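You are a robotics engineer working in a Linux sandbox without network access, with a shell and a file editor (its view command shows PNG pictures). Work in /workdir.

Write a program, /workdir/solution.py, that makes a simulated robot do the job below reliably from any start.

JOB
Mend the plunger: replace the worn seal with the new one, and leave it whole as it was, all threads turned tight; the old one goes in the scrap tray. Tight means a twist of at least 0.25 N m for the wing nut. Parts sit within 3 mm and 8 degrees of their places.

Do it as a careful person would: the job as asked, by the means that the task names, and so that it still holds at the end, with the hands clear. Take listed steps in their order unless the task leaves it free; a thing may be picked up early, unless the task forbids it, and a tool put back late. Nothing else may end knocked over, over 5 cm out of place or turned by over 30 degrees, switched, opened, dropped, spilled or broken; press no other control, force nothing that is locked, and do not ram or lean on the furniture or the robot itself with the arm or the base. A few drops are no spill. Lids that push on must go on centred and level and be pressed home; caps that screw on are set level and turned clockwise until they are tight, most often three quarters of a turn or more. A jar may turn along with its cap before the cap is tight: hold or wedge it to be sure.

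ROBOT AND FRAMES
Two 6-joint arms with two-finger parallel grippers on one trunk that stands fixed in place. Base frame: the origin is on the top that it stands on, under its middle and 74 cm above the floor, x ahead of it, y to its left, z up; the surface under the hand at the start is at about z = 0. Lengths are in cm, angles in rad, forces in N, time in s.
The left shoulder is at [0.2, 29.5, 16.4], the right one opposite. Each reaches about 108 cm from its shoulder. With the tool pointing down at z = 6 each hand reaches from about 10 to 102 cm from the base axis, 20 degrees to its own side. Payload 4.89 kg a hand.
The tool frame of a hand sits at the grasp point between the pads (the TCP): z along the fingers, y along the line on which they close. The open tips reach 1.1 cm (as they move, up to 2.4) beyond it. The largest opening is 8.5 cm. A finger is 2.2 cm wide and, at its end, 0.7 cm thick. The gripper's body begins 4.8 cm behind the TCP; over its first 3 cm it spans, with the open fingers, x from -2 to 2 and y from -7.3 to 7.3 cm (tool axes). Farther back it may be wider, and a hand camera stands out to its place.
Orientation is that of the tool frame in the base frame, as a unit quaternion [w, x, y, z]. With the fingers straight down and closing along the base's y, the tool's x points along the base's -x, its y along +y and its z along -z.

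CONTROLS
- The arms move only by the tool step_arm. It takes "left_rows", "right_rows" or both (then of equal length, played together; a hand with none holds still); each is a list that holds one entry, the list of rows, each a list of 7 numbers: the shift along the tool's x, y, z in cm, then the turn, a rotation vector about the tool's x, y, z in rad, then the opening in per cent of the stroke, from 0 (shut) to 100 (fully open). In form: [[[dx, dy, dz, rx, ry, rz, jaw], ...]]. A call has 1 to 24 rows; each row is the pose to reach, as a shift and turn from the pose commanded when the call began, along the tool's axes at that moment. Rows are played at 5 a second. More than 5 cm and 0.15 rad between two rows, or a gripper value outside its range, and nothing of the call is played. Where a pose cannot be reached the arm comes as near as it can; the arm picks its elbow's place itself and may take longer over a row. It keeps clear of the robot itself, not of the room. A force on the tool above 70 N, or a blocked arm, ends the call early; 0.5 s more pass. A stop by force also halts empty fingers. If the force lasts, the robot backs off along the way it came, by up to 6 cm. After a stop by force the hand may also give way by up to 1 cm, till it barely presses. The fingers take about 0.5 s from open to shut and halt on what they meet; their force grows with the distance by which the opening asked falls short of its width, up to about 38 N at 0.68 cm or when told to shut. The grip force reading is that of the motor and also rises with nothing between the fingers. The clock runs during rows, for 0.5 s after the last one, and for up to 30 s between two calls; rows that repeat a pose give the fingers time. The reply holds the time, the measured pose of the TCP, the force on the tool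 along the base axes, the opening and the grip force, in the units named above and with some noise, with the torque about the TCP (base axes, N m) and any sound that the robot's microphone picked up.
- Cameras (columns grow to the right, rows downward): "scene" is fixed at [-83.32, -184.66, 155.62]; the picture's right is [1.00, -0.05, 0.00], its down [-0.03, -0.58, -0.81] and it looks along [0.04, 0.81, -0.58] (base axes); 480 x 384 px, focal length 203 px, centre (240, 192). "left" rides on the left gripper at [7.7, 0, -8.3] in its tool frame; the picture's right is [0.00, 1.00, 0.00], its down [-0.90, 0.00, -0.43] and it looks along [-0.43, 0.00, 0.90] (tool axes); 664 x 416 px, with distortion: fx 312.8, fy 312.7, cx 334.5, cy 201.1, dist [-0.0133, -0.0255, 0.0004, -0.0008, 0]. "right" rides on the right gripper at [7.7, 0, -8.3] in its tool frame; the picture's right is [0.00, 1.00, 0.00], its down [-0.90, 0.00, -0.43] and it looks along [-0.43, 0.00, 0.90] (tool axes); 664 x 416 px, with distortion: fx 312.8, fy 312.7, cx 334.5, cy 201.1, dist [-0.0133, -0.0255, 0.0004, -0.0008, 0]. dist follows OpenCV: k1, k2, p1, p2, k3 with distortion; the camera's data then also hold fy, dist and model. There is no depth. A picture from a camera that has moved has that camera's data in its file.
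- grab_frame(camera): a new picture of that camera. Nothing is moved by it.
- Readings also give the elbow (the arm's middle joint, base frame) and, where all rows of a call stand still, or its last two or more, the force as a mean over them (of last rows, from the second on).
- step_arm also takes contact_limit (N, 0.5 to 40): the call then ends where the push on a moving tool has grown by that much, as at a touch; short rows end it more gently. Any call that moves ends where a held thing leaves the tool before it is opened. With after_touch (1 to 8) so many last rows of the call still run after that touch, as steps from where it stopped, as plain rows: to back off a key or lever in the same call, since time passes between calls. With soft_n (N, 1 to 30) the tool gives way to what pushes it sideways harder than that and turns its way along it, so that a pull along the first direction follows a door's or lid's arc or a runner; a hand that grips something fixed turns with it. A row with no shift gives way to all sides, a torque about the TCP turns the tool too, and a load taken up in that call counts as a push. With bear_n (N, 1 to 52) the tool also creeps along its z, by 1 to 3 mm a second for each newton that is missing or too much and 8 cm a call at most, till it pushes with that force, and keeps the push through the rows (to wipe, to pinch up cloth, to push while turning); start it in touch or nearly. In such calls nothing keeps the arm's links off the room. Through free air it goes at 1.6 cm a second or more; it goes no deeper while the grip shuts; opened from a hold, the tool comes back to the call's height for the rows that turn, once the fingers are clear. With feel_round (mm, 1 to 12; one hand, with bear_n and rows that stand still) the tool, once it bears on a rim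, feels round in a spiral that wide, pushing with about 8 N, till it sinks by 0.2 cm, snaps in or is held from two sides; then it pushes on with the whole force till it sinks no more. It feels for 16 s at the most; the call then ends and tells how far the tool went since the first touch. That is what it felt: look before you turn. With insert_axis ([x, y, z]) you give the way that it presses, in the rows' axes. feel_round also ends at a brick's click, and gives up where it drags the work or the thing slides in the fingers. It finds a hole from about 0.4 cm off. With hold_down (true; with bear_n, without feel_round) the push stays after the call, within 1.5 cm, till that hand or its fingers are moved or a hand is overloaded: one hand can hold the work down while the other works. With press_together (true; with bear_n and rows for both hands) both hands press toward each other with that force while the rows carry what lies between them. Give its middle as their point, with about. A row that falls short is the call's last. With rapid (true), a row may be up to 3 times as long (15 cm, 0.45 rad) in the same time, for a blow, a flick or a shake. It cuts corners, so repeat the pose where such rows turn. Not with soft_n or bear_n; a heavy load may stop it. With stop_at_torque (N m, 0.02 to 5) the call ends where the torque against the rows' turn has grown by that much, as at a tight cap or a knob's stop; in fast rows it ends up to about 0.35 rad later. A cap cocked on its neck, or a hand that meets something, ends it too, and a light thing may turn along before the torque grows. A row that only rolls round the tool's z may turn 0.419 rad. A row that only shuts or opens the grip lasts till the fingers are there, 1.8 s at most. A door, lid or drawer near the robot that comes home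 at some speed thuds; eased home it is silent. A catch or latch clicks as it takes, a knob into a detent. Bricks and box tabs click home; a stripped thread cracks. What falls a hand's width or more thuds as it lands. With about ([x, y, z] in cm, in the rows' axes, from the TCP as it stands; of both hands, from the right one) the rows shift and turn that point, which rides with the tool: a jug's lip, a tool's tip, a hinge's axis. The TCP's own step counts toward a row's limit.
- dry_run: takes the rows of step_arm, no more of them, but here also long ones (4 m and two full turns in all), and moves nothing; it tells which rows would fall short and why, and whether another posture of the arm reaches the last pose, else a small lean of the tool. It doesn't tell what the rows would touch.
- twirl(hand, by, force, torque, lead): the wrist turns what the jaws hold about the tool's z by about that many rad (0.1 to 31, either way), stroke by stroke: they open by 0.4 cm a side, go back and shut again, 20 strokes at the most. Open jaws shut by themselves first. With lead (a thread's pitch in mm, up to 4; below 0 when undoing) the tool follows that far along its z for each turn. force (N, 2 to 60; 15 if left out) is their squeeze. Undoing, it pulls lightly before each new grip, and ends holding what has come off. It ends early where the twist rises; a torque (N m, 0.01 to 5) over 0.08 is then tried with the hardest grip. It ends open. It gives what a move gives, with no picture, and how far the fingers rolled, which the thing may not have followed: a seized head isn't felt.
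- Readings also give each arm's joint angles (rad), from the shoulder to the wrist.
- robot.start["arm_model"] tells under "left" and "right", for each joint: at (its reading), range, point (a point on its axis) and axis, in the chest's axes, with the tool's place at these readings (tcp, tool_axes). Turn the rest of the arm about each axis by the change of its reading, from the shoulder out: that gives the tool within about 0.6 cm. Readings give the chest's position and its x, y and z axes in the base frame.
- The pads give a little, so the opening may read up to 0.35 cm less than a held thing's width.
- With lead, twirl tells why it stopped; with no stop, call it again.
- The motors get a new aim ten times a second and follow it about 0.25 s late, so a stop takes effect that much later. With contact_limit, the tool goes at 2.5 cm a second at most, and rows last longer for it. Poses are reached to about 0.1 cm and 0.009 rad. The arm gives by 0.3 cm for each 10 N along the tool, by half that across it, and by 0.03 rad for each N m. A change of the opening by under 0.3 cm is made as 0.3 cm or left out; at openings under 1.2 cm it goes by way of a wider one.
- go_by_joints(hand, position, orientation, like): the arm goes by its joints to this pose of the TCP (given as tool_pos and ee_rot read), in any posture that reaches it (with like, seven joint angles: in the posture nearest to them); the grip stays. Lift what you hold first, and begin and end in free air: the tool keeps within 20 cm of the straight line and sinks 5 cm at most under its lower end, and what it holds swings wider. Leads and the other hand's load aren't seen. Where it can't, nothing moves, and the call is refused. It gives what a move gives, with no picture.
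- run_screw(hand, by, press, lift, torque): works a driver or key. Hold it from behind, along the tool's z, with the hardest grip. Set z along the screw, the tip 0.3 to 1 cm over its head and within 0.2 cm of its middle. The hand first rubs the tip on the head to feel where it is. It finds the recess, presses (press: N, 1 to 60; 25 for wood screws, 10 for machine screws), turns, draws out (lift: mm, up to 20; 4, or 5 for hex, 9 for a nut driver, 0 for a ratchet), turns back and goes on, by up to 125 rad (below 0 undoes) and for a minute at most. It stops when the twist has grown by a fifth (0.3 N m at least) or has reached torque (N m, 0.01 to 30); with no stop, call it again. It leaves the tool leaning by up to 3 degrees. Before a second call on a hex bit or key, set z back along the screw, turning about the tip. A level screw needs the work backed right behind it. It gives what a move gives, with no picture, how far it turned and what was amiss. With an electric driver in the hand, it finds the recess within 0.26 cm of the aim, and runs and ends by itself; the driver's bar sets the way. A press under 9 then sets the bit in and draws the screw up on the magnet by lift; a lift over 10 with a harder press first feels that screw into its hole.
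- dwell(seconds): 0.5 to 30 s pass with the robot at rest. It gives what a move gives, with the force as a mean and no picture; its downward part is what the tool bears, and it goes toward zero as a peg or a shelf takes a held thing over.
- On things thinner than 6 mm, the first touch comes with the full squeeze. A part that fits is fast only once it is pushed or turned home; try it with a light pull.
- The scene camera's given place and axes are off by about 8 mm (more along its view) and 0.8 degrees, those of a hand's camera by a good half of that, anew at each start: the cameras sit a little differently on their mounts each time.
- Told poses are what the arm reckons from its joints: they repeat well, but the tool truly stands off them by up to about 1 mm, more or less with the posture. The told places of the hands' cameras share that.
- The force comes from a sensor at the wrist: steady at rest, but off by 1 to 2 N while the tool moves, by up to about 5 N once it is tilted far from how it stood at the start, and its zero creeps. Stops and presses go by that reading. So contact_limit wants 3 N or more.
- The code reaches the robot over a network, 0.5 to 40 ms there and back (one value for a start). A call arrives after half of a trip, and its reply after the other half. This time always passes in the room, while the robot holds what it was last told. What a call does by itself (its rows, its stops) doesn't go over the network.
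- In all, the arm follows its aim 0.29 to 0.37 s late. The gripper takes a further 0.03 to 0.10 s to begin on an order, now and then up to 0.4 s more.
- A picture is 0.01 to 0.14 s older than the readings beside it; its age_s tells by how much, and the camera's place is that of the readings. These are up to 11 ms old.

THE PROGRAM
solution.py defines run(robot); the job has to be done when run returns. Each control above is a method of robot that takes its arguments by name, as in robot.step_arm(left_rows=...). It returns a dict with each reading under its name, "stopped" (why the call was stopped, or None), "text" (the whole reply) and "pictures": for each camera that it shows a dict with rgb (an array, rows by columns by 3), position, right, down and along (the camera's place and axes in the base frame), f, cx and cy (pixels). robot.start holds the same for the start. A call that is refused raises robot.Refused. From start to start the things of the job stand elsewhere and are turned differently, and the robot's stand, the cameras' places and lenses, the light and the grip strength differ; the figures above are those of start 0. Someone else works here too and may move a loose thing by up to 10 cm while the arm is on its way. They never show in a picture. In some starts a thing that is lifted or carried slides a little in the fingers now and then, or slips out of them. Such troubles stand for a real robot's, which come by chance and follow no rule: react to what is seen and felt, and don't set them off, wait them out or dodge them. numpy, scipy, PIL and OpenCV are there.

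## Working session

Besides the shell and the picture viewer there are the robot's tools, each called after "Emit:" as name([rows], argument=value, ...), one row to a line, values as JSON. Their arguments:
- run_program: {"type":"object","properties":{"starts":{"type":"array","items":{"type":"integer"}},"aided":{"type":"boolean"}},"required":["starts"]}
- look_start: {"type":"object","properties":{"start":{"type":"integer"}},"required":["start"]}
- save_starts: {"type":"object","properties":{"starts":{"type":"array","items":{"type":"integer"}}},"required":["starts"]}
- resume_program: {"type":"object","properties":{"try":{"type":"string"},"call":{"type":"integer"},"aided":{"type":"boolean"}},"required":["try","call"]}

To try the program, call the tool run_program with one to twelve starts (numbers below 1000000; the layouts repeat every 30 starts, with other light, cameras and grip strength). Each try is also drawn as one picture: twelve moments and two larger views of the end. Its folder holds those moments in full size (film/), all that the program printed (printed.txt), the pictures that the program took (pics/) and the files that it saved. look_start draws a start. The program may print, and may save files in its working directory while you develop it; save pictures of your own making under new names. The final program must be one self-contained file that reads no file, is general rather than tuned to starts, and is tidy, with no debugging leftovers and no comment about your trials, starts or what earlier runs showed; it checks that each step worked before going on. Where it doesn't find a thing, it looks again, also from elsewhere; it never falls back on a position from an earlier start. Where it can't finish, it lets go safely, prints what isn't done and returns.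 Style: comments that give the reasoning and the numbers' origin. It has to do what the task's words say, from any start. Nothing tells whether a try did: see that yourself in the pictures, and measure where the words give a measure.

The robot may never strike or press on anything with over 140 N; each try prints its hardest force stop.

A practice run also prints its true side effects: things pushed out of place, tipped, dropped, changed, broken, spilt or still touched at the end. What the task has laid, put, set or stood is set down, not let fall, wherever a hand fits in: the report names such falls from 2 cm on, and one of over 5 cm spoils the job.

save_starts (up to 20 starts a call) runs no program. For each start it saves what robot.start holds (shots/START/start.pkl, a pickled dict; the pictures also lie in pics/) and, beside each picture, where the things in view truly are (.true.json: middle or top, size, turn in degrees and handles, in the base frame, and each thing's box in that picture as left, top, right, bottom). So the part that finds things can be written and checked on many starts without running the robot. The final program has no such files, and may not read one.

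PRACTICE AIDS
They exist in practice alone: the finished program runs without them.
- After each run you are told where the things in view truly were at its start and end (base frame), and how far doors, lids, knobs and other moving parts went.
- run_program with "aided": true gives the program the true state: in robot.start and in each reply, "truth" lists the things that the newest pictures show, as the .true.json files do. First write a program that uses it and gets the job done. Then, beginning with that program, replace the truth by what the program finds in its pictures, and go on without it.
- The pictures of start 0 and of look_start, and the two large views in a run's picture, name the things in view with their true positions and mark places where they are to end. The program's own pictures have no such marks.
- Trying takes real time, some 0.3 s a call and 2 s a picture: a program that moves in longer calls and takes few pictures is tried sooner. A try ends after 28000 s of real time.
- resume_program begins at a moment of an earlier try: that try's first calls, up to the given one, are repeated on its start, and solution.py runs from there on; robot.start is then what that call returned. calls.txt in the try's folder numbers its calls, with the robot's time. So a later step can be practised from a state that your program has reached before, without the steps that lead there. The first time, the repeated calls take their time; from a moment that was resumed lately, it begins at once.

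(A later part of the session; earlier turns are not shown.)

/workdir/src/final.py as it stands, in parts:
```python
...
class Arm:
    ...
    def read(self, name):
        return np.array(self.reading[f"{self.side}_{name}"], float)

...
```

```bash
cd /workdir && python3 -m pyflakes src/final.py 2>&1 | head; awk 'length>120 {print FILENAME":"FNR": "length": "$0}' src/[a-d]_*.py; python3 - <<'EOF'
import ast,re
s=open('src/final.py').read(); t=ast.parse(s)
names=set()
for n in ast.walk(t):
    if isinstance(n,(ast.FunctionDef,ast.ClassDef)): names.add(n.name)
    if isinstance(n,ast.Name) and isinstance(n.ctx,ast.Store): names.add(n.id)
    if isinstance(n,ast.Attribute) and isinstance(n.ctx,ast.Store): names.add(n.attr)
print([n for n in names if len(re.findall(r'\b'+n+r'\b',s))<2])
print(re.findall(r'.*\b(?:trial|earlier run|start \d|debug|TODO|truth)\b.*',s))
EOF
sed -n '/def fit_at/,/def look_from/p;/def grips/,/def aim_at/p' src/d_job.py
```

```text
python3.13: No module named pyflakes
src/a_geom.py:309: 123:         walls.append(Block.box(middle + turn(Z * way) @ X * (out - TRAY_WALL / 2), TRAY_WALL / 2, along, -5, TRAY[2], way))
src/b_eyes.py:143: 126:             turns = [turn(s @ np.array(spins) * step / 2) for s in grid(*[(0, -1, 1)] * len(spins))] if spins else [np.eye(3)]
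src/d_job.py:55: 122:         self.stack = [Part("lower seal", SEAL, "brown", 6.6, 5.2, 0.55), Part("spacer", SPACER, "brass", 7.0, 4.08, 1.45),
src/d_job.py:56: 124:                       Part("upper seal", SEAL, "brown", 9.8, 5.2, 0.35), Part("follower", FOLLOWER, "grey", 10.2, 3.0, 1.4),
src/d_job.py:215: 122:         for shift, z, yaw, reach in (((0, 0), 30, 0, 2.0), ((0, 0), OVER_ROD, 0, 1.2), ((0, 0), OVER_ROD, np.pi / 2, 1.2),
src/d_job.py:378: 121:                 ways += [(yaw, place + turn(Z * yaw) @ (0, side * (SEAL.radius - WALL / 2), 1.3), WALL, spot[2] + 0.4, 7)
src/d_job.py:383: 126:             ways += [(yaw, lower_end, 2 * shape.radius, spot[2], 0) for yaw in yaws_at(place, part.heading + np.pi / 2, step)]
src/d_job.py:384: 121:         for floor in (spot[2], TRAY[2] + 0.2) if shape.wing or part.on_its_side else ():    # low, or over the tray's rim
src/d_job.py:550: 124:         fit = max((fit_resting(view, part.shape, self.rod + z * Z, 0.0) for z in np.arange(part.seat, ROD_TOP + 0.3, 0.25)),
src/d_job.py:720: 123:             pose = self.over_rod([Pose(self.rod + (self.nut.seat + 0.5 + tip(PUSHING)) * Z, yaw) for yaw in yaws], PUSHING)
src/d_job.py:786: 125:         if self.rod is not None and flat_distance(self.arm.position, self.rod) < 2 and self.arm.position[2] < OVER_ROD - 0.5:
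[]
[]
    def fit_at(self, view, part, spot, expected=False):
        """Tries each way that the part can lie there: on the bench, in the tray, on its rim or on a seal, and
        where it would touch something, leaning. At the spot where it is expected, no guess is passed over.
        The best fit wins, unless the tray's wall would go through it."""
        walls, blocks = tray_blocks(*self.tray), self.blocks(but=part)
        floors = [TRAY_FLOOR if self.in_tray(spot) else 0.0]
        floors += [TRAY[2]] * int(min(wall.distance_across(spot) for wall in walls) < 2.0)
        floors += [SEAL.height for other in self.loose(but=part)
                   if other.shape is SEAL and flat_distance(other.spot, spot) < SEAL.radius]
        fits = sorted((fit_resting(view, part.shape, np.r_[spot[:2], floor], 1.8, rest)
                       for floor in floors for rest in part.shape.rests), key=lambda fit: -fit.weakest)
        guesses = fits + [part] if expected else fits[:1] + [fit for fit in fits[1:] if fit.match > 0.4]
        fits += [fit_leaning(view, part.shape, guess.spot, guess.axes) for guess in guesses
                 if clearance(guess.hull, blocks) < 0.5]
        return max(fits, key=lambda fit: (clearance(fit.core, walls) > -0.15, fit.weakest))

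    def mistakes_other(self, view, part, fit):
        """A part that fell may have knocked another from its place, so that place is ruled out only if
        the two look alike or the other one fits there clearly better."""
        return any((other.shape, other.tint) == (part.shape, part.tint)
                   or self.fit_at(view, other, other.spot).match > fit.match + 0.1
                   for other in self.loose(but=part) if np.linalg.norm(other.spot - fit.spot) < 1.5)

    def see_part(self, view, part, but=()):
        """Looks for a loose part in one picture: first where it was, then all over, where its colour has to
        agree as well. but: places where it was looked for in vain."""
        def fits(spots, expected=False):
            return [fit for fit in (self.fit_at(view, part, spot, expected) for spot in spots)
                    if fit.sure and all(np.linalg.norm(fit.spot - spot) > 1.3 for spot in but)
                    and not self.mistakes_other(view, part, fit)]

        found = [] if part.place is None else fits([part.spot], expected=True)
        if not found:
            middle, heading = self.tray
            spots = [spot for spot in loose_spots(view, self.blocks(loose=False)) if not self.in_tray(spot)]
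            spots += list(middle + grid(span(7.2, 3.6), (-5.4, -1.8, 1.8, 5.4), [0]) @ turn(Z * heading).T)
            patch = grid(span(2.5, 0.25), span(2.5, 0.25), [1.0])       # the least part fills a quarter of it
            spots = [spot for spot in spots
                     if np.mean(tint(view.sample(view.colours, spot + patch), self.wood) == part.tint) > 0.06]
            found = [fit for fit in fits(spots) if tint(fit.colour, self.wood) == part.tint]
        if found:
            best = max(found, key=lambda fit: fit.weakest)
            part.place, part.axes = best.place, best.axes
        return bool(found)

    def look_from(self, poses, sees):
    def grips(self, part):
        """The ways to take a loose part. Upright, it is best taken as on the rod with the hand upright, the nut
        by the hub's flanks between the wings. Toppled, the jaws close along the line that it is to be turned
        about. Where there is no room for that, it is taken by its wall or anyhow, and moved into the open.
        The tray's wall must never be between the jaws."""
        shape, place, up, spot = part.shape, part.place, part.axes[:, 2], part.spot
        standing, ways = part.tilt < 0.1, []        # yaw, point, width, floor, cost
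        if standing:
            for yaw in yaws_at(place, part.heading if shape.wing else 0.0):
                askew = abs(wrap(yaw - part.heading, np.pi)) if shape.wing else 0.0
                ways += [(yaw, place + (part.tips + PAD) * Z, part.width, spot[2], 2 * askew)] * int(askew < 0.3)
                ways += [(yaw, place + turn(Z * yaw) @ (0, side * (SEAL.radius - WALL / 2), 1.3), WALL, spot[2] + 0.4, 7)
                         for side in (-1, 1) if shape is SEAL]
        else:
            lower_end = place + shape.waist * up - shape.radius * abs(part.across[2]) * Z
            step = np.pi if shape.wing or part.on_its_side else np.pi / 12
            ways += [(yaw, lower_end, 2 * shape.radius, spot[2], 0) for yaw in yaws_at(place, part.heading + np.pi / 2, step)]
        for floor in (spot[2], TRAY[2] + 0.2) if shape.wing or part.on_its_side else ():    # low, or over the tray's rim
            hull = part.hull[part.hull[:, 2] > floor]
            for yaw in yaws_at(place) if part.hull[:, 2].max() > floor + 0.8 else ():
                middle, across = hull.mean(0), turn(Z * yaw) @ Y
                extent = (hull - middle) @ across
                middle += across * (extent.min() + extent.max()) / 2
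                width = np.ptp(extent)      # the narrower, the less it turns as the jaws shut
                ways.append((yaw, np.r_[middle[:2], floor + 0.6], width, floor, 10 + floor + width))
        choices, walls = [], tray_blocks(*self.tray)
        for (yaw, point, width, floor, cost), lean in itertools.product(ways, LEANS):
            pose = grip_pose(point, width, yaw, lean, floor)
            if clearance(pose.p + grid((-1.1, 0, 1.1), span(width / 2, 0.5), [tip(width)]) @ pose.axes.T, walls) < 0:
                continue
            proper = standing and lean == 0 and width == part.width and cost < 1
            level = level_lean(up @ pose.axes)
            if standing:
                cost += 3 * (not proper) + 6 * abs(lean)
            else:       # let go within 0.35 rad of upright, every part falls on its foot
                cost += abs(lean) + 6 * (max(0, abs(level - allowed(level)) - 0.35) if cost == 0 else 0)
            choices.append(Choice(pose, width + PLAY, cost, point, proper))
        return choices

    def aim_at(self, part):
```

```bash
cd /workdir; ls; wc -l src/*.py; cat dev/build.sh; awk 'length>120 {print FILENAME":"FNR": "length}' src/a_geom.py src/b_eyes.py src/c_arm.py src/d_job.py
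```

```text
data
dev
lay.py
m.png
o1.txt
o2.txt
old
pics
runs
shots
solution.py
src
start0
   315 src/a_geom.py
   338 src/b_eyes.py
   172 src/c_arm.py
   831 src/d_job.py
  1656 src/final.py
  3312 total
cd /workdir; cat src/a_geom.py src/b_eyes.py src/c_arm.py src/d_job.py > src/final.py; cat src/final.py dev/wrap.py > solution.py; python -c "import ast;ast.parse(open('solution.py').read())"
src/a_geom.py:309: 123
src/b_eyes.py:143: 126
src/d_job.py:55: 122
src/d_job.py:56: 124
src/d_job.py:215: 122
src/d_job.py:378: 121
src/d_job.py:383: 126
src/d_job.py:384: 121
src/d_job.py:550: 124
src/d_job.py:720: 123
src/d_job.py:786: 125
```

```bash
cd /workdir; sed -n 1,420p src/d_job.py
```

```text
# ---------------------------------------------------------------- the job

OVER_ROD = 20.5         # TCP height at which the open fingers and any held part clear the whole plunger
HOVER = 7.0             # the last look at a part is from so far back along the fingers
PLAY = 1.6              # the jaws open so much wider than a part
SLIDE = 1.3             # a part can slide so far up or down in the fingers; further, it leaves the pads
WINGS_FREE = 7.5        # opening at which the fingers swing clear of the wings
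PUSHING = 3.6           # opening at which the fingers' edges meet the wings, 0.9 rad from straight
TIGHT = 0.4             # N m; the task's 0.25 with room for the sensor's noise and creep
LEANS = (0.0, -0.25, 0.25, -0.5, 0.45, -0.75, 0.65, -1.0)   # any further, the body or the camera meets the bench
WALL = 0.58             # the seal's curved 0.3 cm wall between the flat pads
AHEAD = [camera_at((15, -14, 50), 0, 0.35), camera_at((20, 5, 55), 0, 0.15)]
SURVEY = [camera_at((23, -3, 53), 0, -0.25), camera_at((25, 20, 50), 0.3, -0.25),
          camera_at((28, -24, 50), 0, -0.35), camera_at((42, 0, 53), 0, -0.25), camera_at((14, -14, 50), 0, -0.5)]


class Hold(NamedTuple):
    """A part in the fingers: its width between them, and its foot and its axes in the tool frame."""
    part: Part
    width: float
    foot: np.ndarray
    axes: np.ndarray


class Choice(NamedTuple):
    """A pose to work at, with the opening that it takes. A grip has a point that goes between the pads,
    and is proper if the part can go on the rod from it."""
    pose: Pose
    opening: float
    cost: float = 0.0
    point: np.ndarray = None
    proper: bool = False


def level_lean(up):
    """The tool's lean at which a held part stands upright; up is the part's axis in the tool frame.
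    No lean helps a part that is held by its faces."""
    return np.arctan2(-up[0], -up[2]) if abs(up[1]) < 0.5 else 0.0


def allowed(lean):
    return float(np.clip(lean, min(LEANS), max(LEANS)))


class Job:
    def __init__(self, robot):
        self.robot = robot
        self.arm, self.idle = Arm(robot, "right"), Arm(robot, "left")
        self.mount = np.zeros(6)
        self.leaflet = self.rod = self.tray = self.overview = None
        self.leaflet_views = []
        # The tips go as deep as what lies below allows, less 0.2 cm for the arm's error. At the
        # lowest seal it is the palm that sets the limit, 4.8 cm behind the TCP and over the rod's end.
        self.stack = [Part("lower seal", SEAL, "brown", 6.6, 5.2, 0.55), Part("spacer", SPACER, "brass", 7.0, 4.08, 1.45),
                      Part("upper seal", SEAL, "brown", 9.8, 5.2, 0.35), Part("follower", FOLLOWER, "grey", 10.2, 3.0, 1.4),
                      Part("wing nut", NUT, "brass", 12.8, 2.27, 0.22)]
        self.nut, self.nut_height = self.stack[-1], self.stack[-1].seat
        self.new = Part("new seal", SEAL, "brown", 6.6, 5.2, 0.55)
        self.parts = self.stack + [self.new]
        self.worn = self.wanted = self.wood = None
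        self.hold = None
        self.tried, self.failed = None, []      # the pose last chosen, and those chosen before a mishap
        self.parked = self.scrapped = self.tight = self.inspected = False

    # ---- the room

    def plunger_shape(self):
        return Shape.stacked([(ROD, 0)] + [(part.shape, part.seat) for part in self.stack])

    def loose(self, but=None):
        return [part for part in self.parts if part.place is not None and part is not but]

    def blocks(self, but=None, stack=True, loose=True):
        blocks = ROBOT_BLOCKS + [OWN_BASE]
        if self.leaflet is not None:
            blocks.append(self.leaflet)
        if self.tray is not None:
            blocks += tray_blocks(*self.tray)
        if self.rod is not None:
            blocks += clamp_blocks(self.rod)
            if stack:
                blocks += [Block.post(self.rod, radius, top) for _, radius, _, top in ROD.rings]
                blocks += [Block.post(self.rod, part.shape.radius, part.shape.height + (
                    self.nut_height if part is self.nut else part.seat)) for part in self.stack]
        return blocks + [part.block() for part in self.loose(but) if loose]

    def in_tray(self, spot):
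        middle, heading = self.tray
        return (np.abs((spot - middle) @ turn(Z * heading))[:2] < TRAY[:2] / 2).all()

    def skin(self, gap):
        """The hand with what it holds, in the tool frame."""
        points = hand_points(round(gap, 1))
        if self.hold:
            points = np.vstack([points, self.hold.foot + self.hold.part.shape.hull @ self.hold.axes.T])
        return points

    @staticmethod
    def room(poses, skin, blocks):
        """The least clearance of hand and arm on the straight ways through the poses."""
        along = [poses[0]]
        for a, b in zip(poses, poses[1:]):
            n = a.steps_to(b, 2.0, 0.2)
            along += [a.toward(b, (i + 1) / n) for i in range(n)]
        hand = np.vstack([skin @ pose.axes.T + pose.p for pose in along])
        arm = np.vstack([arm_points(pose.p, pose.axes[:, 2]) for pose in along])
        for_arm = clearance(arm, [block for block in blocks if block is not OWN_BASE])     # it minds that itself
        return min(clearance(hand, blocks), min(for_arm, arm[:, 2].min()) - ARM_RADIUS)

    def route(self, goal):
        """As straight and low as is clear: up, across and down, if need be bowed away from the mast.
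        None if there is no way."""
        start, skin, blocks = self.arm.pose, self.skin(self.arm.gap), self.blocks()
        need = min(1.5, *(self.room([pose], skin, blocks) - 0.2 for pose in (start, goal)))
        low, high = sorted((start.p[2], goal.p[2]))
        for z, bow in sorted(itertools.product([high, *np.arange(low, high + 30, 4)], (0, 10)), key=sum):
            first, last = (pose.at_height(max(pose.p[2], z)) for pose in (start, goal))
            middle = first.toward(last, 0.5)
            way = [first, *[middle._replace(p=middle.p + bow * X)] * (bow > 0), last, goal]
            if self.room([start] + way, skin, blocks) >= need:
                return way
        return None

    def travel(self, goal, then=()):
        """Goes there, provided the arm can also reach the poses that are to follow."""
        way = self.route(goal)
        if way is None or not self.arm.can_reach(way + list(then)):
            return False
        for pose in way:
            if self.arm.pose.steps_to(pose, 0.3, 0.03) > 1:
                self.arm.move(pose, speed=3.0 if self.hold else 4.5)
                self.check_grip()
        return True

    def visit(self, pose):
        return self.room([pose], self.skin(self.arm.gap), self.blocks()) > 1.5 and self.travel(pose)

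    def approach(self, choices, blocks, hover, tries=None):
        """Goes to hover(pose) for the best of the choices and gives that choice. Beside a low cost
        it prefers room round the hand, little turning and what has not gone wrong before."""
        ranked = []
        for choice in choices:
            pose = choice.pose
            room = self.room([pose, hover(pose)], self.skin(choice.opening), blocks)
            if room > 0.25:
                cost = choice.cost + 3 * max(0, 1.5 - room) + 10 * max(0, 0.7 - room)
                cost += 0.15 * abs(pose.yaw - self.arm.pose.yaw) + 0.2 * abs(pose.yaw - arm_heading(pose.p))
                cost += 2 * sum(pose.steps_to(bad, 2.0, 0.2) == 1 for bad in self.failed)
                ranked.append((cost, len(ranked), choice))
        for _, _, choice in sorted(ranked)[:tries]:
            if not self.hold:
                self.arm.opening = choice.opening
            if self.travel(hover(choice.pose), [choice.pose.raised(-0.3)]):
                self.tried = choice.pose
                return choice
        return None

    def shun(self):
        """The pose last chosen has not served: others go before it from now on."""
        self.failed += [self.tried] if self.tried else []
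        self.tried = None

    def withdraw(self, by):
        """Back along the fingers, or straight up if that has more room."""
        pose, skin, blocks = self.arm.pose, self.skin(self.arm.gap), self.blocks()
        self.arm.move(max(pose.drawn_back(by), pose.raised(by), key=lambda end: min(
            0.5, self.room([pose.toward(end, 0.3), end], skin, blocks))), speed=2.0)
        self.check_grip()

    # ---- looking

    def look(self):
        view = View(self.robot.grab_frame(camera="right")["pictures"]["right"], self.mount)
        view.hand = self.arm.position, self.arm.axes, self.arm.gap
        return view

    def park_left(self):
        """Both hands start higher than anything on the bench. The left arm stands up tall, close to its
        base where no wall can be, and turns to the back, which takes its shoulder away from the bench."""
        self.idle.move(self.idle.pose.at_height(45.0))
        for heading in np.linspace(0, 2.6, 6):
            self.idle.move(Pose(LEFT_BASE + turn(Z * heading) @ (20, -13.3, 68), heading))

    def survey(self):
        """Finds the leaflet and the plunger, from further places if the first look misses one."""
        self.arm.opening = STROKE
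        self.arm.move(self.arm.pose.at_height(45.0))
        self.leaflet_views = []
        for pose in [AHEAD[0], SURVEY[0], AHEAD[1]]:
            self.arm.move(pose)
            self.leaflet_views.append(self.look())
            if len(self.leaflet_views) > 1 and self.place_leaflet():
                break
        view = self.overview = self.leaflet_views[1]
        self.rod = None
        for pose in SURVEY[1:] + [None]:
            fit = find_plunger(view, self.plunger_shape(), self.blocks())
            if fit and fit.match > 0.42:        # from so high up the edges are fainter
                self.rod = fit.place
                return
            if pose and self.visit(pose):
                view = self.look()
        raise Trouble("the plunger was not found")

    def place_leaflet(self):
        foot, heading, contrast = find_leaflet(self.leaflet_views)
        found = contrast > 0.12         # 0.25 is the most; a wrong place gives about half of a true one
        self.leaflet = leaflet_block(foot, heading) if found else None
        return found

    def calibrate(self):
        """Looks at the plunger from all round: the camera's error turns with the hand, the rod stays."""
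        sightings, misfit = [], np.inf
        for shift, z, yaw, reach in (((0, 0), 30, 0, 2.0), ((0, 0), OVER_ROD, 0, 1.2), ((0, 0), OVER_ROD, np.pi / 2, 1.2),
                                     ((3, 7), OVER_ROD, np.pi / 2, 0.7), ((0, 0), OVER_ROD, -np.pi / 2, 0.7)):
            if self.travel(Pose(self.rod + (*shift, z), yaw)):
                view = self.look()
                fit = fit_plunger(view, self.plunger_shape(), self.rod, reach)
                if fit.match > GOOD:
                    sightings.append((view, (fit.place + 11 * Z - view.eye) @ view.axes))
                    self.mount, self.rod, misfit = solve_mount(sightings)
        if len(sightings) < 3 or misfit > 4:
            raise Trouble("the plunger could not be measured")
        for view in self.leaflet_views:
            view.remount(self.mount)
        self.place_leaflet()
        return [view for view, _ in sightings]

    def get_bearings(self):
        if not self.parked:
            self.parked = True
            self.park_left()
        self.survey()
        views = self.calibrate()
        if not self.see_tray(self.overview):
            self.search("scrap tray", self.see_tray)
        # The worn seal has gone black; a sound one is as warm in colour as the new one.
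        warmth = {seal: np.median([seal_warmth(view, self.rod + seal.seat * Z) for view in views
                                   if flat_distance(view.eye, self.rod) > 6])
                  for seal in self.stack if seal.shape is SEAL}
        self.worn, self.wood = min(warmth, key=warmth.get), BenchMap(self.overview, 0.0).wood
        self.worn.tint = "grey"
        self.new.seat, self.new.tips = self.worn.seat, self.worn.tips
        self.wanted = [self.new if part is self.worn else part for part in self.stack]
        self.see_part(self.overview, self.new)

    def see_tray(self, view):
        found = find_tray(view)
        if found and found[2] > 0.6:
            self.tray = found[:2]
            return True
        return False

    def fit_at(self, view, part, spot, expected=False):
        """Tries each way that the part can lie there: on the bench, in the tray, on its rim or on a seal, and
        where it would touch something, leaning. At the spot where it is expected, no guess is passed over.
        The best fit wins, unless the tray's wall would go through it."""
        walls, blocks = tray_blocks(*self.tray), self.blocks(but=part)
        floors = [TRAY_FLOOR if self.in_tray(spot) else 0.0]
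        floors += [TRAY[2]] * int(min(wall.distance_across(spot) for wall in walls) < 2.0)
        floors += [SEAL.height for other in self.loose(but=part)
                   if other.shape is SEAL and flat_distance(other.spot, spot) < SEAL.radius]
        fits = sorted((fit_resting(view, part.shape, np.r_[spot[:2], floor], 1.8, rest)
                       for floor in floors for rest in part.shape.rests), key=lambda fit: -fit.weakest)
        guesses = fits + [part] if expected else fits[:1] + [fit for fit in fits[1:] if fit.match > 0.4]
        fits += [fit_leaning(view, part.shape, guess.spot, guess.axes) for guess in guesses
                 if clearance(guess.hull, blocks) < 0.5]
        return max(fits, key=lambda fit: (clearance(fit.core, walls) > -0.15, fit.weakest))

    def mistakes_other(self, view, part, fit):
        """A part that fell may have knocked another from its place, so that place is ruled out only if
        the two look alike or the other one fits there clearly better."""
        return any((other.shape, other.tint) == (part.shape, part.tint)
                   or self.fit_at(view, other, other.spot).match > fit.match + 0.1
                   for other in self.loose(but=part) if np.linalg.norm(other.spot - fit.spot) < 1.5)

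    def see_part(self, view, part, but=()):
        """Looks for a loose part in one picture: first where it was, then all over, where its colour has to
        agree as well. but: places where it was looked for in vain."""
        def fits(spots, expected=False):
            return [fit for fit in (self.fit_at(view, part, spot, expected) for spot in spots)
                    if fit.sure and all(np.linalg.norm(fit.spot - spot) > 1.3 for spot in but)
                    and not self.mistakes_other(view, part, fit)]

        found = [] if part.place is None else fits([part.spot], expected=True)
        if not found:
            middle, heading = self.tray
            spots = [spot for spot in loose_spots(view, self.blocks(loose=False)) if not self.in_tray(spot)]
            spots += list(middle + grid(span(7.2, 3.6), (-5.4, -1.8, 1.8, 5.4), [0]) @ turn(Z * heading).T)
            patch = grid(span(2.5, 0.25), span(2.5, 0.25), [1.0])       # the least part fills a quarter of it
            spots = [spot for spot in spots
                     if np.mean(tint(view.sample(view.colours, spot + patch), self.wood) == part.tint) > 0.06]
            found = [fit for fit in fits(spots) if tint(fit.colour, self.wood) == part.tint]
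        if found:
            best = max(found, key=lambda fit: fit.weakest)
            part.place, part.axes = best.place, best.axes
        return bool(found)

    def look_from(self, poses, sees):
        return any(self.visit(pose) and sees(self.look()) for pose in poses)

    @staticmethod
    def round_about(spot):
        """Views from over the spot and from four sides, as the plunger or a finger may hide it from one."""
        return [camera_at(spot * (1, 1, 0) + shift + 36 * Z, 0, -0.35) for shift in [0 * X, *circle(4) * 11]]

    def search(self, what, sees, near=None):
        if not self.look_from(([] if near is None else self.round_about(near)) + SURVEY, sees):
            raise Trouble(f"the {what} was not found")

    def recover(self, part):
        """A part that has slipped out or been moved has dropped back onto the rod, or lies near where it was.
        From afar other things can pass for it, so only a look from close by settles it."""
        near, mistaken = part.lost_at, []

        def sees(view):
            self.see_tray(view)
            while self.see_part(view, part, mistaken):
                mistaken.append(part.spot)
                if self.aim_at(part):
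                    return True
                self.arm.opening = STROKE
            return False

        self.arm.grip(STROKE)
        if near is None or flat_distance(near, self.rod) > 4 or not self.find_on_rod(part):
            self.arm.opening = STROKE
            try:
                self.search(part.name, sees, near)
            except Trouble:
                part.lost_at = near
                raise

    # ---- holding

    def close_on(self, part, foot, point, width=None):
        """Shuts 1 cm under the width, which gives the full grip; the pads give by up to 0.35 cm. With no
        width, any hold will do. The point ends midway between the pads."""
        self.arm.grip(0.0 if width is None else width - 1.0)
        if not (self.arm.gap > 0.25 if width is None else -0.45 < self.arm.gap - width < 0.25):
            return False
        axes = self.arm.axes
        foot = (foot - point) @ axes + (point - self.arm.position) @ axes * (1, 0, 1)
        self.hold = Hold(part, width or self.arm.gap, foot, axes.T @ part.axes)
        return True

    def release(self, opening):
        self.arm.grip(opening)
        self.hold = None

    def slipped(self):
        """Without the part the jaws shut the rest of the way. Takes note of such a loss and words it."""
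        if self.hold is None or self.arm.gap > max(0.12, self.hold.width - 0.6):
            return None
        part, self.hold, self.tried = self.hold.part, None, None
        part.lose(self.arm.position)
        if part in self.stack:
            self.stack.remove(part)
        return f"the {part.name} slipped out"

    def check_grip(self):
        loss = self.slipped()
        if loss:
            raise Trouble(loss)

    def grips(self, part):
        """The ways to take a loose part. Upright, it is best taken as on the rod with the hand upright, the nut
        by the hub's flanks between the wings. Toppled, the jaws close along the line that it is to be turned
        about. Where there is no room for that, it is taken by its wall or anyhow, and moved into the open.
        The tray's wall must never be between the jaws."""
        shape, place, up, spot = part.shape, part.place, part.axes[:, 2], part.spot
        standing, ways = part.tilt < 0.1, []        # yaw, point, width, floor, cost
        if standing:
            for yaw in yaws_at(place, part.heading if shape.wing else 0.0):
                askew = abs(wrap(yaw - part.heading, np.pi)) if shape.wing else 0.0
                ways += [(yaw, place + (part.tips + PAD) * Z, part.width, spot[2], 2 * askew)] * int(askew < 0.3)
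                ways += [(yaw, place + turn(Z * yaw) @ (0, side * (SEAL.radius - WALL / 2), 1.3), WALL, spot[2] + 0.4, 7)
                         for side in (-1, 1) if shape is SEAL]
        else:
            lower_end = place + shape.waist * up - shape.radius * abs(part.across[2]) * Z
            step = np.pi if shape.wing or part.on_its_side else np.pi / 12
            ways += [(yaw, lower_end, 2 * shape.radius, spot[2], 0) for yaw in yaws_at(place, part.heading + np.pi / 2, step)]
        for floor in (spot[2], TRAY[2] + 0.2) if shape.wing or part.on_its_side else ():    # low, or over the tray's rim
            hull = part.hull[part.hull[:, 2] > floor]
            for yaw in yaws_at(place) if part.hull[:, 2].max() > floor + 0.8 else ():
                middle, across = hull.mean(0), turn(Z * yaw) @ Y
                extent = (hull - middle) @ across
                middle += across * (extent.min() + extent.max()) / 2
                width = np.ptp(extent)      # the narrower, the less it turns as the jaws shut
                ways.append((yaw, np.r_[middle[:2], floor + 0.6], width, floor, 10 + floor + width))
        choices, walls = [], tray_blocks(*self.tray)
        for (yaw, point, width, floor, cost), lean in itertools.product(ways, LEANS):
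            pose = grip_pose(point, width, yaw, lean, floor)
            if clearance(pose.p + grid((-1.1, 0, 1.1), span(width / 2, 0.5), [tip(width)]) @ pose.axes.T, walls) < 0:
                continue
            proper = standing and lean == 0 and width == part.width and cost < 1
            level = level_lean(up @ pose.axes)
            if standing:
                cost += 3 * (not proper) + 6 * abs(lean)
            else:       # let go within 0.35 rad of upright, every part falls on its foot
                cost += abs(lean) + 6 * (max(0, abs(level - allowed(level)) - 0.35) if cost == 0 else 0)
            choices.append(Choice(pose, width + PLAY, cost, point, proper))
        return choices

    def aim_at(self, part):
        """Brings the hand over a loose part and gives its grip, once a look from there finds it still
        where the hand is aimed. None if it is gone or out of reach."""
        def offset(choice):
            return aim.pose.distance(choice.pose) + abs(aim.opening - choice.opening) + (aim.proper != choice.proper)

        for _ in range(5):
            spot = part.spot
            aim = self.approach(self.grips(part), self.blocks(but=part), lambda pose: pose.drawn_back(HOVER))
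            if aim is None or not self.see_part(self.look(), part):
                break
            grip = min(self.grips(part), key=offset, default=None)
            if grip and offset(grip) < 0.7:
                return grip
        self.shun()
```

```bash
cd /workdir; sed -n 420,831p src/d_job.py
```

```text
        self.shun()
        part.lose(spot)
        return None

    def pick_up(self, part):
        """Tells whether the grip is the proper one."""
        grip = self.aim_at(part)
        if grip is None:
            raise Trouble(f"the {part.name} is not where the hand can take it")
        self.arm.move(grip.pose.drawn_back(4.0))
        self.arm.feel(grip.pose, 0.3)
        if self.arm.pose.distance(grip.pose) > 0.4 or not self.close_on(
                part, part.place, grip.point, part.width if grip.proper else None):
            self.release(grip.opening)
            self.withdraw(HOVER)
            raise Trouble(f"the {part.name} could not be gripped")
        part.place = None
        self.withdraw(4.0)
        return grip.proper

    def carry_pose(self, spot, yaw, lean):
        """The pose that brings the held part's middle over the spot, and its or a finger's lowest point down to it."""
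        axes, hold = attitude(yaw, lean), self.hold
        middle = axes @ (hold.foot + hold.axes[:, 2] * hold.part.shape.height / 2)
        return Pose(spot - middle * (1, 1, 0) - (self.skin(hold.width) @ axes[2]).min() * Z, yaw, lean)

    def set_down(self, pose, floor, opening):
        """Lowers the held part till the floor takes it, and only then lets go."""
        hold = self.hold
        touched = self.arm.feel(pose.raised(0.6), 0.3) or self.arm.feel(pose.raised(-SLIDE), 0.1, limit=4.0)
        self.check_grip()
        if not touched or self.arm.position[2] > pose.p[2] + SLIDE:
            self.withdraw(HOVER)
            raise Trouble(f"the {hold.part.name} did not come down where it should")
        part, axes = hold.part, self.arm.axes
        part.place, part.axes = self.arm.position + axes @ hold.foot, axes @ hold.axes
        rest = min(part.shape.rests, key=lambda rest: abs(rest[0] - part.tilt))
        part.place, part.axes = part.shape.resting(np.r_[part.spot[:2], floor], part.heading, rest)
        self.release(opening)
        self.withdraw(HOVER)

    def free_spots(self):
        """Places on the bench with room for the open hand, those near the plunger first."""
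        spots = grid(np.arange(12, 55, 1.5), np.arange(-45, 28, 1.5), [0])
        spots = spots[flat_distance(spots, RIGHT_BASE) > 30]     # nearer in, the arm's own base is in the way
        blocks = self.blocks() + [Block.box(self.tray[0], *TRAY[:2] / 2, 0, TRAY[2], self.tray[1])]
        blocks += [Block.post(pose.p, 2, 3) for pose in self.failed]
        room = np.min([block.distance_across(spots) for block in blocks], 0)
        score = np.minimum(room, 7.5) - 0.15 * flat_distance(spots, self.rod)
        for _ in range(25):
            spot = spots[score.argmax()]
            score[flat_distance(spots, spot) < 4] = -np.inf
            yield spot

    def lay_down(self):
        """Stands the held part on the bench, where there is room to take it again. A toppled one is turned as
        far upright as the hand can lean; if that is not enough, the hand will next come from the other side."""
        hold, blocks = self.hold, self.blocks()
        level = level_lean(hold.axes[:, 2])
        lean = allowed(level)
        next_lean = allowed(-np.sign(lean)) if abs(level - lean) > 0.6 else 0.0
        for need, spot in itertools.product((1.5, -np.inf), self.free_spots()):
            choices = [Choice(self.carry_pose(spot, yaw, lean), hold.width + PLAY) for yaw in yaws_at(spot)
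                       if self.room([Pose(spot + 2.5 * Z, yaw, next_lean)], hand_points(7.0), blocks) > need]
            choice = self.approach(choices, blocks, lambda pose: pose.raised(4.0), tries=8)
            if choice:
                return self.set_down(choice.pose, 0.0, choice.opening)
        raise Trouble(f"no place was found for the {hold.part.name}")

    def scrap(self):
        """Sets the worn seal in the tray, in its middle if the hand has room there."""
        opening, level = self.hold.width + 1.0, allowed(level_lean(self.hold.axes[:, 2]))
        for _ in range(5):
            middle, heading = self.tray
            choice = None
            for leans, shifts in (([level], [0 * X]), (LEANS[:5], grid((-2, 0, 2), (-0.8, 0.8), [0]))):
                spots = middle + np.array(shifts) @ turn(Z * heading).T + TRAY_FLOOR * Z
                choice = choice or self.approach(
                    [Choice(self.carry_pose(spot, yaw, lean), opening, 6 * abs(lean - level))
                     for spot in spots for lean in leans for yaw in yaws_at(middle, heading, np.pi / 6)],
                    self.blocks(), lambda pose: pose.raised(12.0))
            if choice is None:
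                raise Trouble("the hand cannot get at the scrap tray")
            if not self.see_tray(self.look()):
                self.search("scrap tray", self.see_tray, middle)
            elif flat_distance(middle, self.tray[0]) < 1.0 and abs(wrap(heading - self.tray[1], np.pi)) < 0.15:
                pose = choice.pose._replace(p=choice.pose.p + self.tray[0] - middle)
                self.arm.move(pose.raised(4.0), speed=2.5)
                self.set_down(pose, TRAY_FLOOR, opening)
                self.scrapped = True
                return
        raise Trouble("the scrap tray does not keep its place")

    # ---- on the rod

    def rod_grip(self, part, height, yaw):
        return grip_pose(self.rod + (height + part.tips + PAD) * Z, part.width, yaw)

    def close_on_rod(self, part, height):
        foot = self.rod + height * Z
        return self.close_on(part, foot, foot + (part.tips + PAD) * Z, part.width)

    def over_rod(self, poses, opening):
        choice = self.approach([Choice(pose, opening) for pose in poses], self.blocks(stack=False),
                               lambda pose: pose.at_height(OVER_ROD))
        if choice is None:
            raise Trouble("the hand cannot get at the plunger")
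        return choice.pose

    def leave_rod(self):
        self.arm.resync()
        self.arm.move(self.arm.pose.at_height(OVER_ROD), speed=2.0)

    def grip_on_rod(self, part, height, yaws, opening):
        """Comes down round a part whose foot is at that height on the rod and shuts on it; False if it is not there."""
        pose = self.over_rod([self.rod_grip(part, height, yaw) for yaw in yaws], opening)
        self.arm.move(pose.at_height(OVER_ROD - 1))
        if self.arm.feel(pose.raised(1.5), 0.4) or self.arm.feel(pose, 0.2) or not self.close_on_rod(part, height):
            self.release(opening)
            self.leave_rod()
            return False
        return True

    def find_on_rod(self, part):
        """The picture tells at what height the part may hang, the jaws whether it does. One that is not
        down on its seat is drawn off again."""
        self.arm.opening = STROKE
        if not self.travel(Pose(self.rod + (OVER_ROD + 2) * Z, 0.0)):
            return False
        view = self.look()
        fit = max((fit_resting(view, part.shape, self.rod + z * Z, 0.0) for z in np.arange(part.seat, ROD_TOP + 0.3, 0.25)),
                  key=lambda fit: fit.match)
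        if part is self.nut:
            if fit.match > GOOD:
                self.stack.append(part)
                self.nut_height = min(ROD_TOP, fit.place[2] + 0.25)     # rather too high: the pull is tried sooner
                self.undo_nut()
            return fit.match > GOOD
        part.axes = np.eye(3)
        hanging = [fit.place[2]] if fit.match > GOOD and fit.place[2] > part.seat + 0.6 else []
        for height in hanging + [part.seat]:
            if self.grip_on_rod(part, height, yaws_at(self.rod), part.width + PLAY):
                self.stack.append(part)
                if height == part.seat:
                    self.release(part.width + PLAY)
                    self.leave_rod()
                else:
                    self.draw_off()
                return True
        return False

    def slide(self, height):
        """Moves the held part along the rod. Its bore has only 0.1 cm of play and can catch on the thread's edge."""
        way = int(np.sign(height - self.arm.pose.p[2]))
        for _ in range(4):
            caught = self.arm.feel(self.arm.pose.at_height(height), 0.3, limit=8.0)
            self.check_grip()
            if caught:
                self.arm.feel_round(3.0, way)
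                self.check_grip()
            if way * (self.arm.position[2] - height) > -0.3:
                return True
        return False

    def draw_off(self):
        part = self.hold.part
        if not self.slide(OVER_ROD):
            raise Trouble(f"the {part.name} sticks on the rod")
        if part in self.stack:
            self.stack.remove(part)

    def take_off(self, part):
        part.axes = np.eye(3)
        if not self.grip_on_rod(part, part.seat, yaws_at(self.rod), part.width + PLAY):
            raise Trouble(f"the {part.name} could not be gripped on the rod")
        self.draw_off()

    def onto_rod(self, yaws, depth):
        """Lowers the held part over the rod's end, by depth at the most; tells the pose at which it is
        on its seat and whether it touched."""
        part = self.hold.part
        seat = self.over_rod([self.carry_pose(self.rod + part.seat * Z, yaw, 0.0) for yaw in yaws], part.width + PLAY)
        end = seat.raised(ROD_TOP - part.seat)
        self.arm.move(end.raised(SLIDE + 0.5))
        touched = self.arm.feel(end.raised(0.4), 0.2, limit=4.0) or self.arm.feel(end.raised(-depth), 0.1, limit=4.0)
        self.check_grip()
        return seat, touched

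    def put_on(self, part):
        seat, touched = self.onto_rod(yaws_at(self.rod), 1.0)
        if touched:
            self.arm.feel_round(5.0, -1)
            self.check_grip()
        if self.arm.position[2] > seat.p[2] + SLIDE:
            self.slide(seat.p[2] + SLIDE - 0.3)
        touched = self.arm.feel(self.arm.pose.at_height(seat.p[2] - SLIDE), 0.1, limit=8.0)
        self.check_grip()
        if not touched or self.arm.position[2] > seat.p[2] + SLIDE:
            self.draw_off()
            raise Trouble(f"the {part.name} did not go down on its seat")
        self.release(part.width + PLAY)
        self.stack.append(part)
        self.leave_rod()

    # ---- the wing nut

    def sweeps(self, yaws, angle):
        """Those of the yaws from which the wrist and the room allow a stroke by that angle, the best first."""
        skin, blocks, middle = self.skin(WINGS_FREE), self.blocks(stack=False), arm_heading(self.rod)
        low = self.rod_grip(self.nut, self.nut.seat, 0.0)
        fine = [yaw for yaw in yaws if abs(yaw + angle - middle) < WRIST_RANGE
                and self.room([low._replace(yaw=yaw), low._replace(yaw=yaw + angle)], skin, blocks) > 1.0]
        return sorted(fine, key=lambda yaw: abs(yaw + angle / 2 - middle))

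    def see_wings(self):
        """Finds how the nut is turned, from over the rod; from another side, should the light dazzle."""
        for swing in (0, 1.0, -1.0):
            yaw = self.arm.pose.yaw if swing == 0 else arm_heading(self.rod) + swing
            if self.travel(Pose(self.rod + OVER_ROD * Z, yaw)):
                fit = fit_resting(self.look(), NUT, self.rod + self.nut_height * Z, 0.0)
                if fit.match > 0.42:
                    self.nut.axes = fit.axes
                    return
        self.stack.remove(self.nut)
        self.nut.lose(self.rod)
        raise Trouble("the wing nut is not on the rod where it should be")

    def grip_nut(self, angle):
        self.arm.opening = WINGS_FREE
        self.see_wings()
        yaws = self.sweeps(yaws_at(self.rod, self.nut.heading, np.pi), angle)
        if not self.grip_on_rod(self.nut, self.nut_height, yaws, WINGS_FREE):
            raise Trouble("the fingers missed the wing nut's hub")

    def stroke(self, angle, **options):
        """Turns the gripped nut and goes with it along the thread; True if the twist stopped it."""
        yaw = self.arm.pose.yaw
        stopped = self.arm.nudge(PITCH * angle / (2 * np.pi) * Z, angle, **options)
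        self.nut_height += PITCH * (self.arm.pose.yaw - yaw) / (2 * np.pi)
        self.check_grip()
        return stopped

    def regrip_nut(self, angle):
        self.release(WINGS_FREE)
        self.arm.nudge(angle=angle, rate=0.4)
        self.nut.axes = turn(Z * self.arm.pose.yaw)
        if not self.close_on_rod(self.nut, self.nut_height):
            raise Trouble("the fingers missed the wing nut's hub")

    def threaded(self):
        """A pull of 0.3 cm meets 4.5 to 9 N while the thread holds, and under 2 N once the nut is free."""
        self.arm.nudge(0.3 * Z)
        pull = self.arm.unloaded - self.arm.force[2]
        self.arm.nudge(-0.3 * Z)
        self.check_grip()
        return pull > 3.2

    def undo_nut(self):
        """Half turns by the hub until, near the rod's end, a light pull lifts the nut."""
        self.grip_nut(np.pi)
        while self.nut_height < ROD_TOP + 0.6:
            self.stroke(np.pi)
            if self.nut_height > ROD_TOP - 0.3 and not self.threaded():
                self.arm.resync()
                return self.draw_off()
            self.regrip_nut(-np.pi)
        raise Trouble("the wing nut does not come off")

    def start_nut(self):
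        """Sets the nut on the rod's end and turns it till the thread holds it."""
        _, touched = self.onto_rod(self.sweeps(yaws_at(self.rod), -np.pi)[:3], 0.4)
        self.nut_height = ROD_TOP
        if not touched or self.stroke(-np.pi, rate=0.2, stop_at_torque=0.15) or not self.threaded():
            self.arm.resync()
            self.draw_off()
            raise Trouble("the wing nut did not take the thread")
        self.release(WINGS_FREE)
        self.stack.append(self.nut)
        self.leave_rod()

    def do_up_nut(self):
        """Runs the nut down in half turns until the twist rises, which must be at the follower."""
        if self.nut_height > self.nut.seat + 0.2:
            self.grip_nut(-np.pi)
            while not self.stroke(-np.pi, rate=0.2, stop_at_torque=0.15) and self.nut_height > self.nut.seat - 0.3:
                self.regrip_nut(np.pi)
            self.release(WINGS_FREE)
            self.leave_rod()
            if self.nut_height > self.nut.seat + 0.3:
                self.undo_nut()
                raise Trouble("the wing nut jams before it is down")
        self.nut_height = self.nut.seat
        self.tighten()

    def tighten(self):
        """The hub slips in the pads at about 0.3 N m, so for the last bit the fingers' edges push the wings,
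        in small steps: the twist is read at rest after each."""
        for _ in range(6):
            self.see_wings()
            yaws = self.sweeps(yaws_at(self.rod, self.nut.heading - 0.4, np.pi), -1.4)
            pose = self.over_rod([Pose(self.rod + (self.nut.seat + 0.5 + tip(PUSHING)) * Z, yaw) for yaw in yaws], PUSHING)
            self.arm.move(pose.raised(2.8))
            twist = 0.0
            if not self.arm.feel(pose, 0.3):
                zero = self.arm.twist
                while twist < TIGHT and self.arm.pose.yaw > pose.yaw - 1.2:
                    if twist < 0.1:
                        rest = pose.yaw - 1.25 - self.arm.pose.yaw
                        self.arm.nudge(angle=max(-0.6, rest), rate=0.03, stop_at_torque=0.12)
                    self.arm.nudge(angle=-0.01)
                    twist = self.arm.twist - zero
                self.arm.nudge(angle=0.3)
            self.leave_rod()
            if twist >= TIGHT:
                self.tight = True
                return
        raise Trouble("the wing nut did not get tight")

    # ---- the whole

    def inspect(self):
        """A last look: the plunger stands whole and the worn seal lies in the tray."""
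        self.arm.opening = STROKE
        self.travel(Pose(self.rod + (OVER_ROD + 4) * Z, 0.0))
        if fit_plunger(self.look(), self.plunger_shape(), self.rod, 0.3).match < 0.42:
            raise Trouble("the plunger does not look as it should")
        self.search("worn seal", lambda view: self.see_tray(view) and self.see_part(view, self.worn), self.tray[0])
        self.scrapped = self.inspected = self.in_tray(self.worn.spot)

    def fit_next(self):
        """A part goes on the rod only from its proper grip; taken otherwise, it is first stood in the open."""
        part = self.wanted[len(self.stack)]
        if not self.pick_up(part):
            self.shun()
        elif part is self.nut:
            self.start_nut()
        else:
            self.put_on(part)

    def step(self):
        """Does what is due next, going by where each part is, so that the job goes on after any mishap."""
        missing = [part for part in self.parts if part.place is None and part not in self.stack]
        strays = [part for part in self.loose(but=self.worn) if self.in_tray(part.spot)]
        if self.wanted is None:
            self.get_bearings()
        elif self.hold:
            self.scrap() if self.hold.part is self.worn and not strays else self.lay_down()
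        elif missing:
            self.recover(missing[0])
        elif strays:
            self.pick_up(strays[0])
        elif self.stack != self.wanted[:len(self.stack)]:
            self.undo_nut() if self.stack[-1] is self.nut else self.take_off(self.stack[-1])
        elif not self.scrapped:
            self.pick_up(self.worn)
        elif self.stack != self.wanted:
            self.fit_next()
        elif not self.tight:
            self.do_up_nut()
        else:
            self.inspect()

    def back_off(self):
        """After a mishap: gets the hand clear of the plunger."""
        self.arm.resync()
        self.shun()
        if self.rod is not None and flat_distance(self.arm.position, self.rod) < 2 and self.arm.position[2] < OVER_ROD - 0.5:
            if self.hold and self.hold.part not in self.stack and not self.slide(OVER_ROD):
                self.hold.part.lose(self.rod)
            if self.arm.position[2] < OVER_ROD - 0.5:
                self.release(WINGS_FREE)
                self.leave_rod()

    def undone(self):
        todo = [(not self.scrapped, "the worn seal is not in the scrap tray"),
                (self.stack != self.wanted, "the plunger is not rebuilt on the new seal"),
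                (not self.tight, "the wing nut is not tightened"), (not self.inspected, "the last look is lacking")]
        return [text for open_, text in todo if open_]

    def run(self):
        """A job without mishap takes 17 steps. It is given up once the same mishap has come six times."""
        mishaps, shaken = [], False
        for _ in range(120):
            try:
                if shaken:
                    shaken = False
                    self.back_off()
                self.step()
            except (Trouble, self.robot.Refused) as mishap:
                mishaps.append(self.slipped() or str(mishap))
                print(f"Mishap: {mishaps[-1]}.")
                shaken = True
                if mishaps.count(mishaps[-1]) == 6:
                    break
            if self.inspected:
                print("Done: the new seal is in, the wing nut tight and the worn seal in the scrap tray.")
                return
        self.give_up()

    def give_up(self):
        try:
            self.back_off()
            if self.hold:
                self.lay_down()
            self.visit(AHEAD[0])
        except (Trouble, self.robot.Refused) as mishap:
            print(f"Mishap: {mishap}")
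        print("Not done: " + "; ".join(self.undone()) + ".")


def run(robot):
    Job(robot).run()
```

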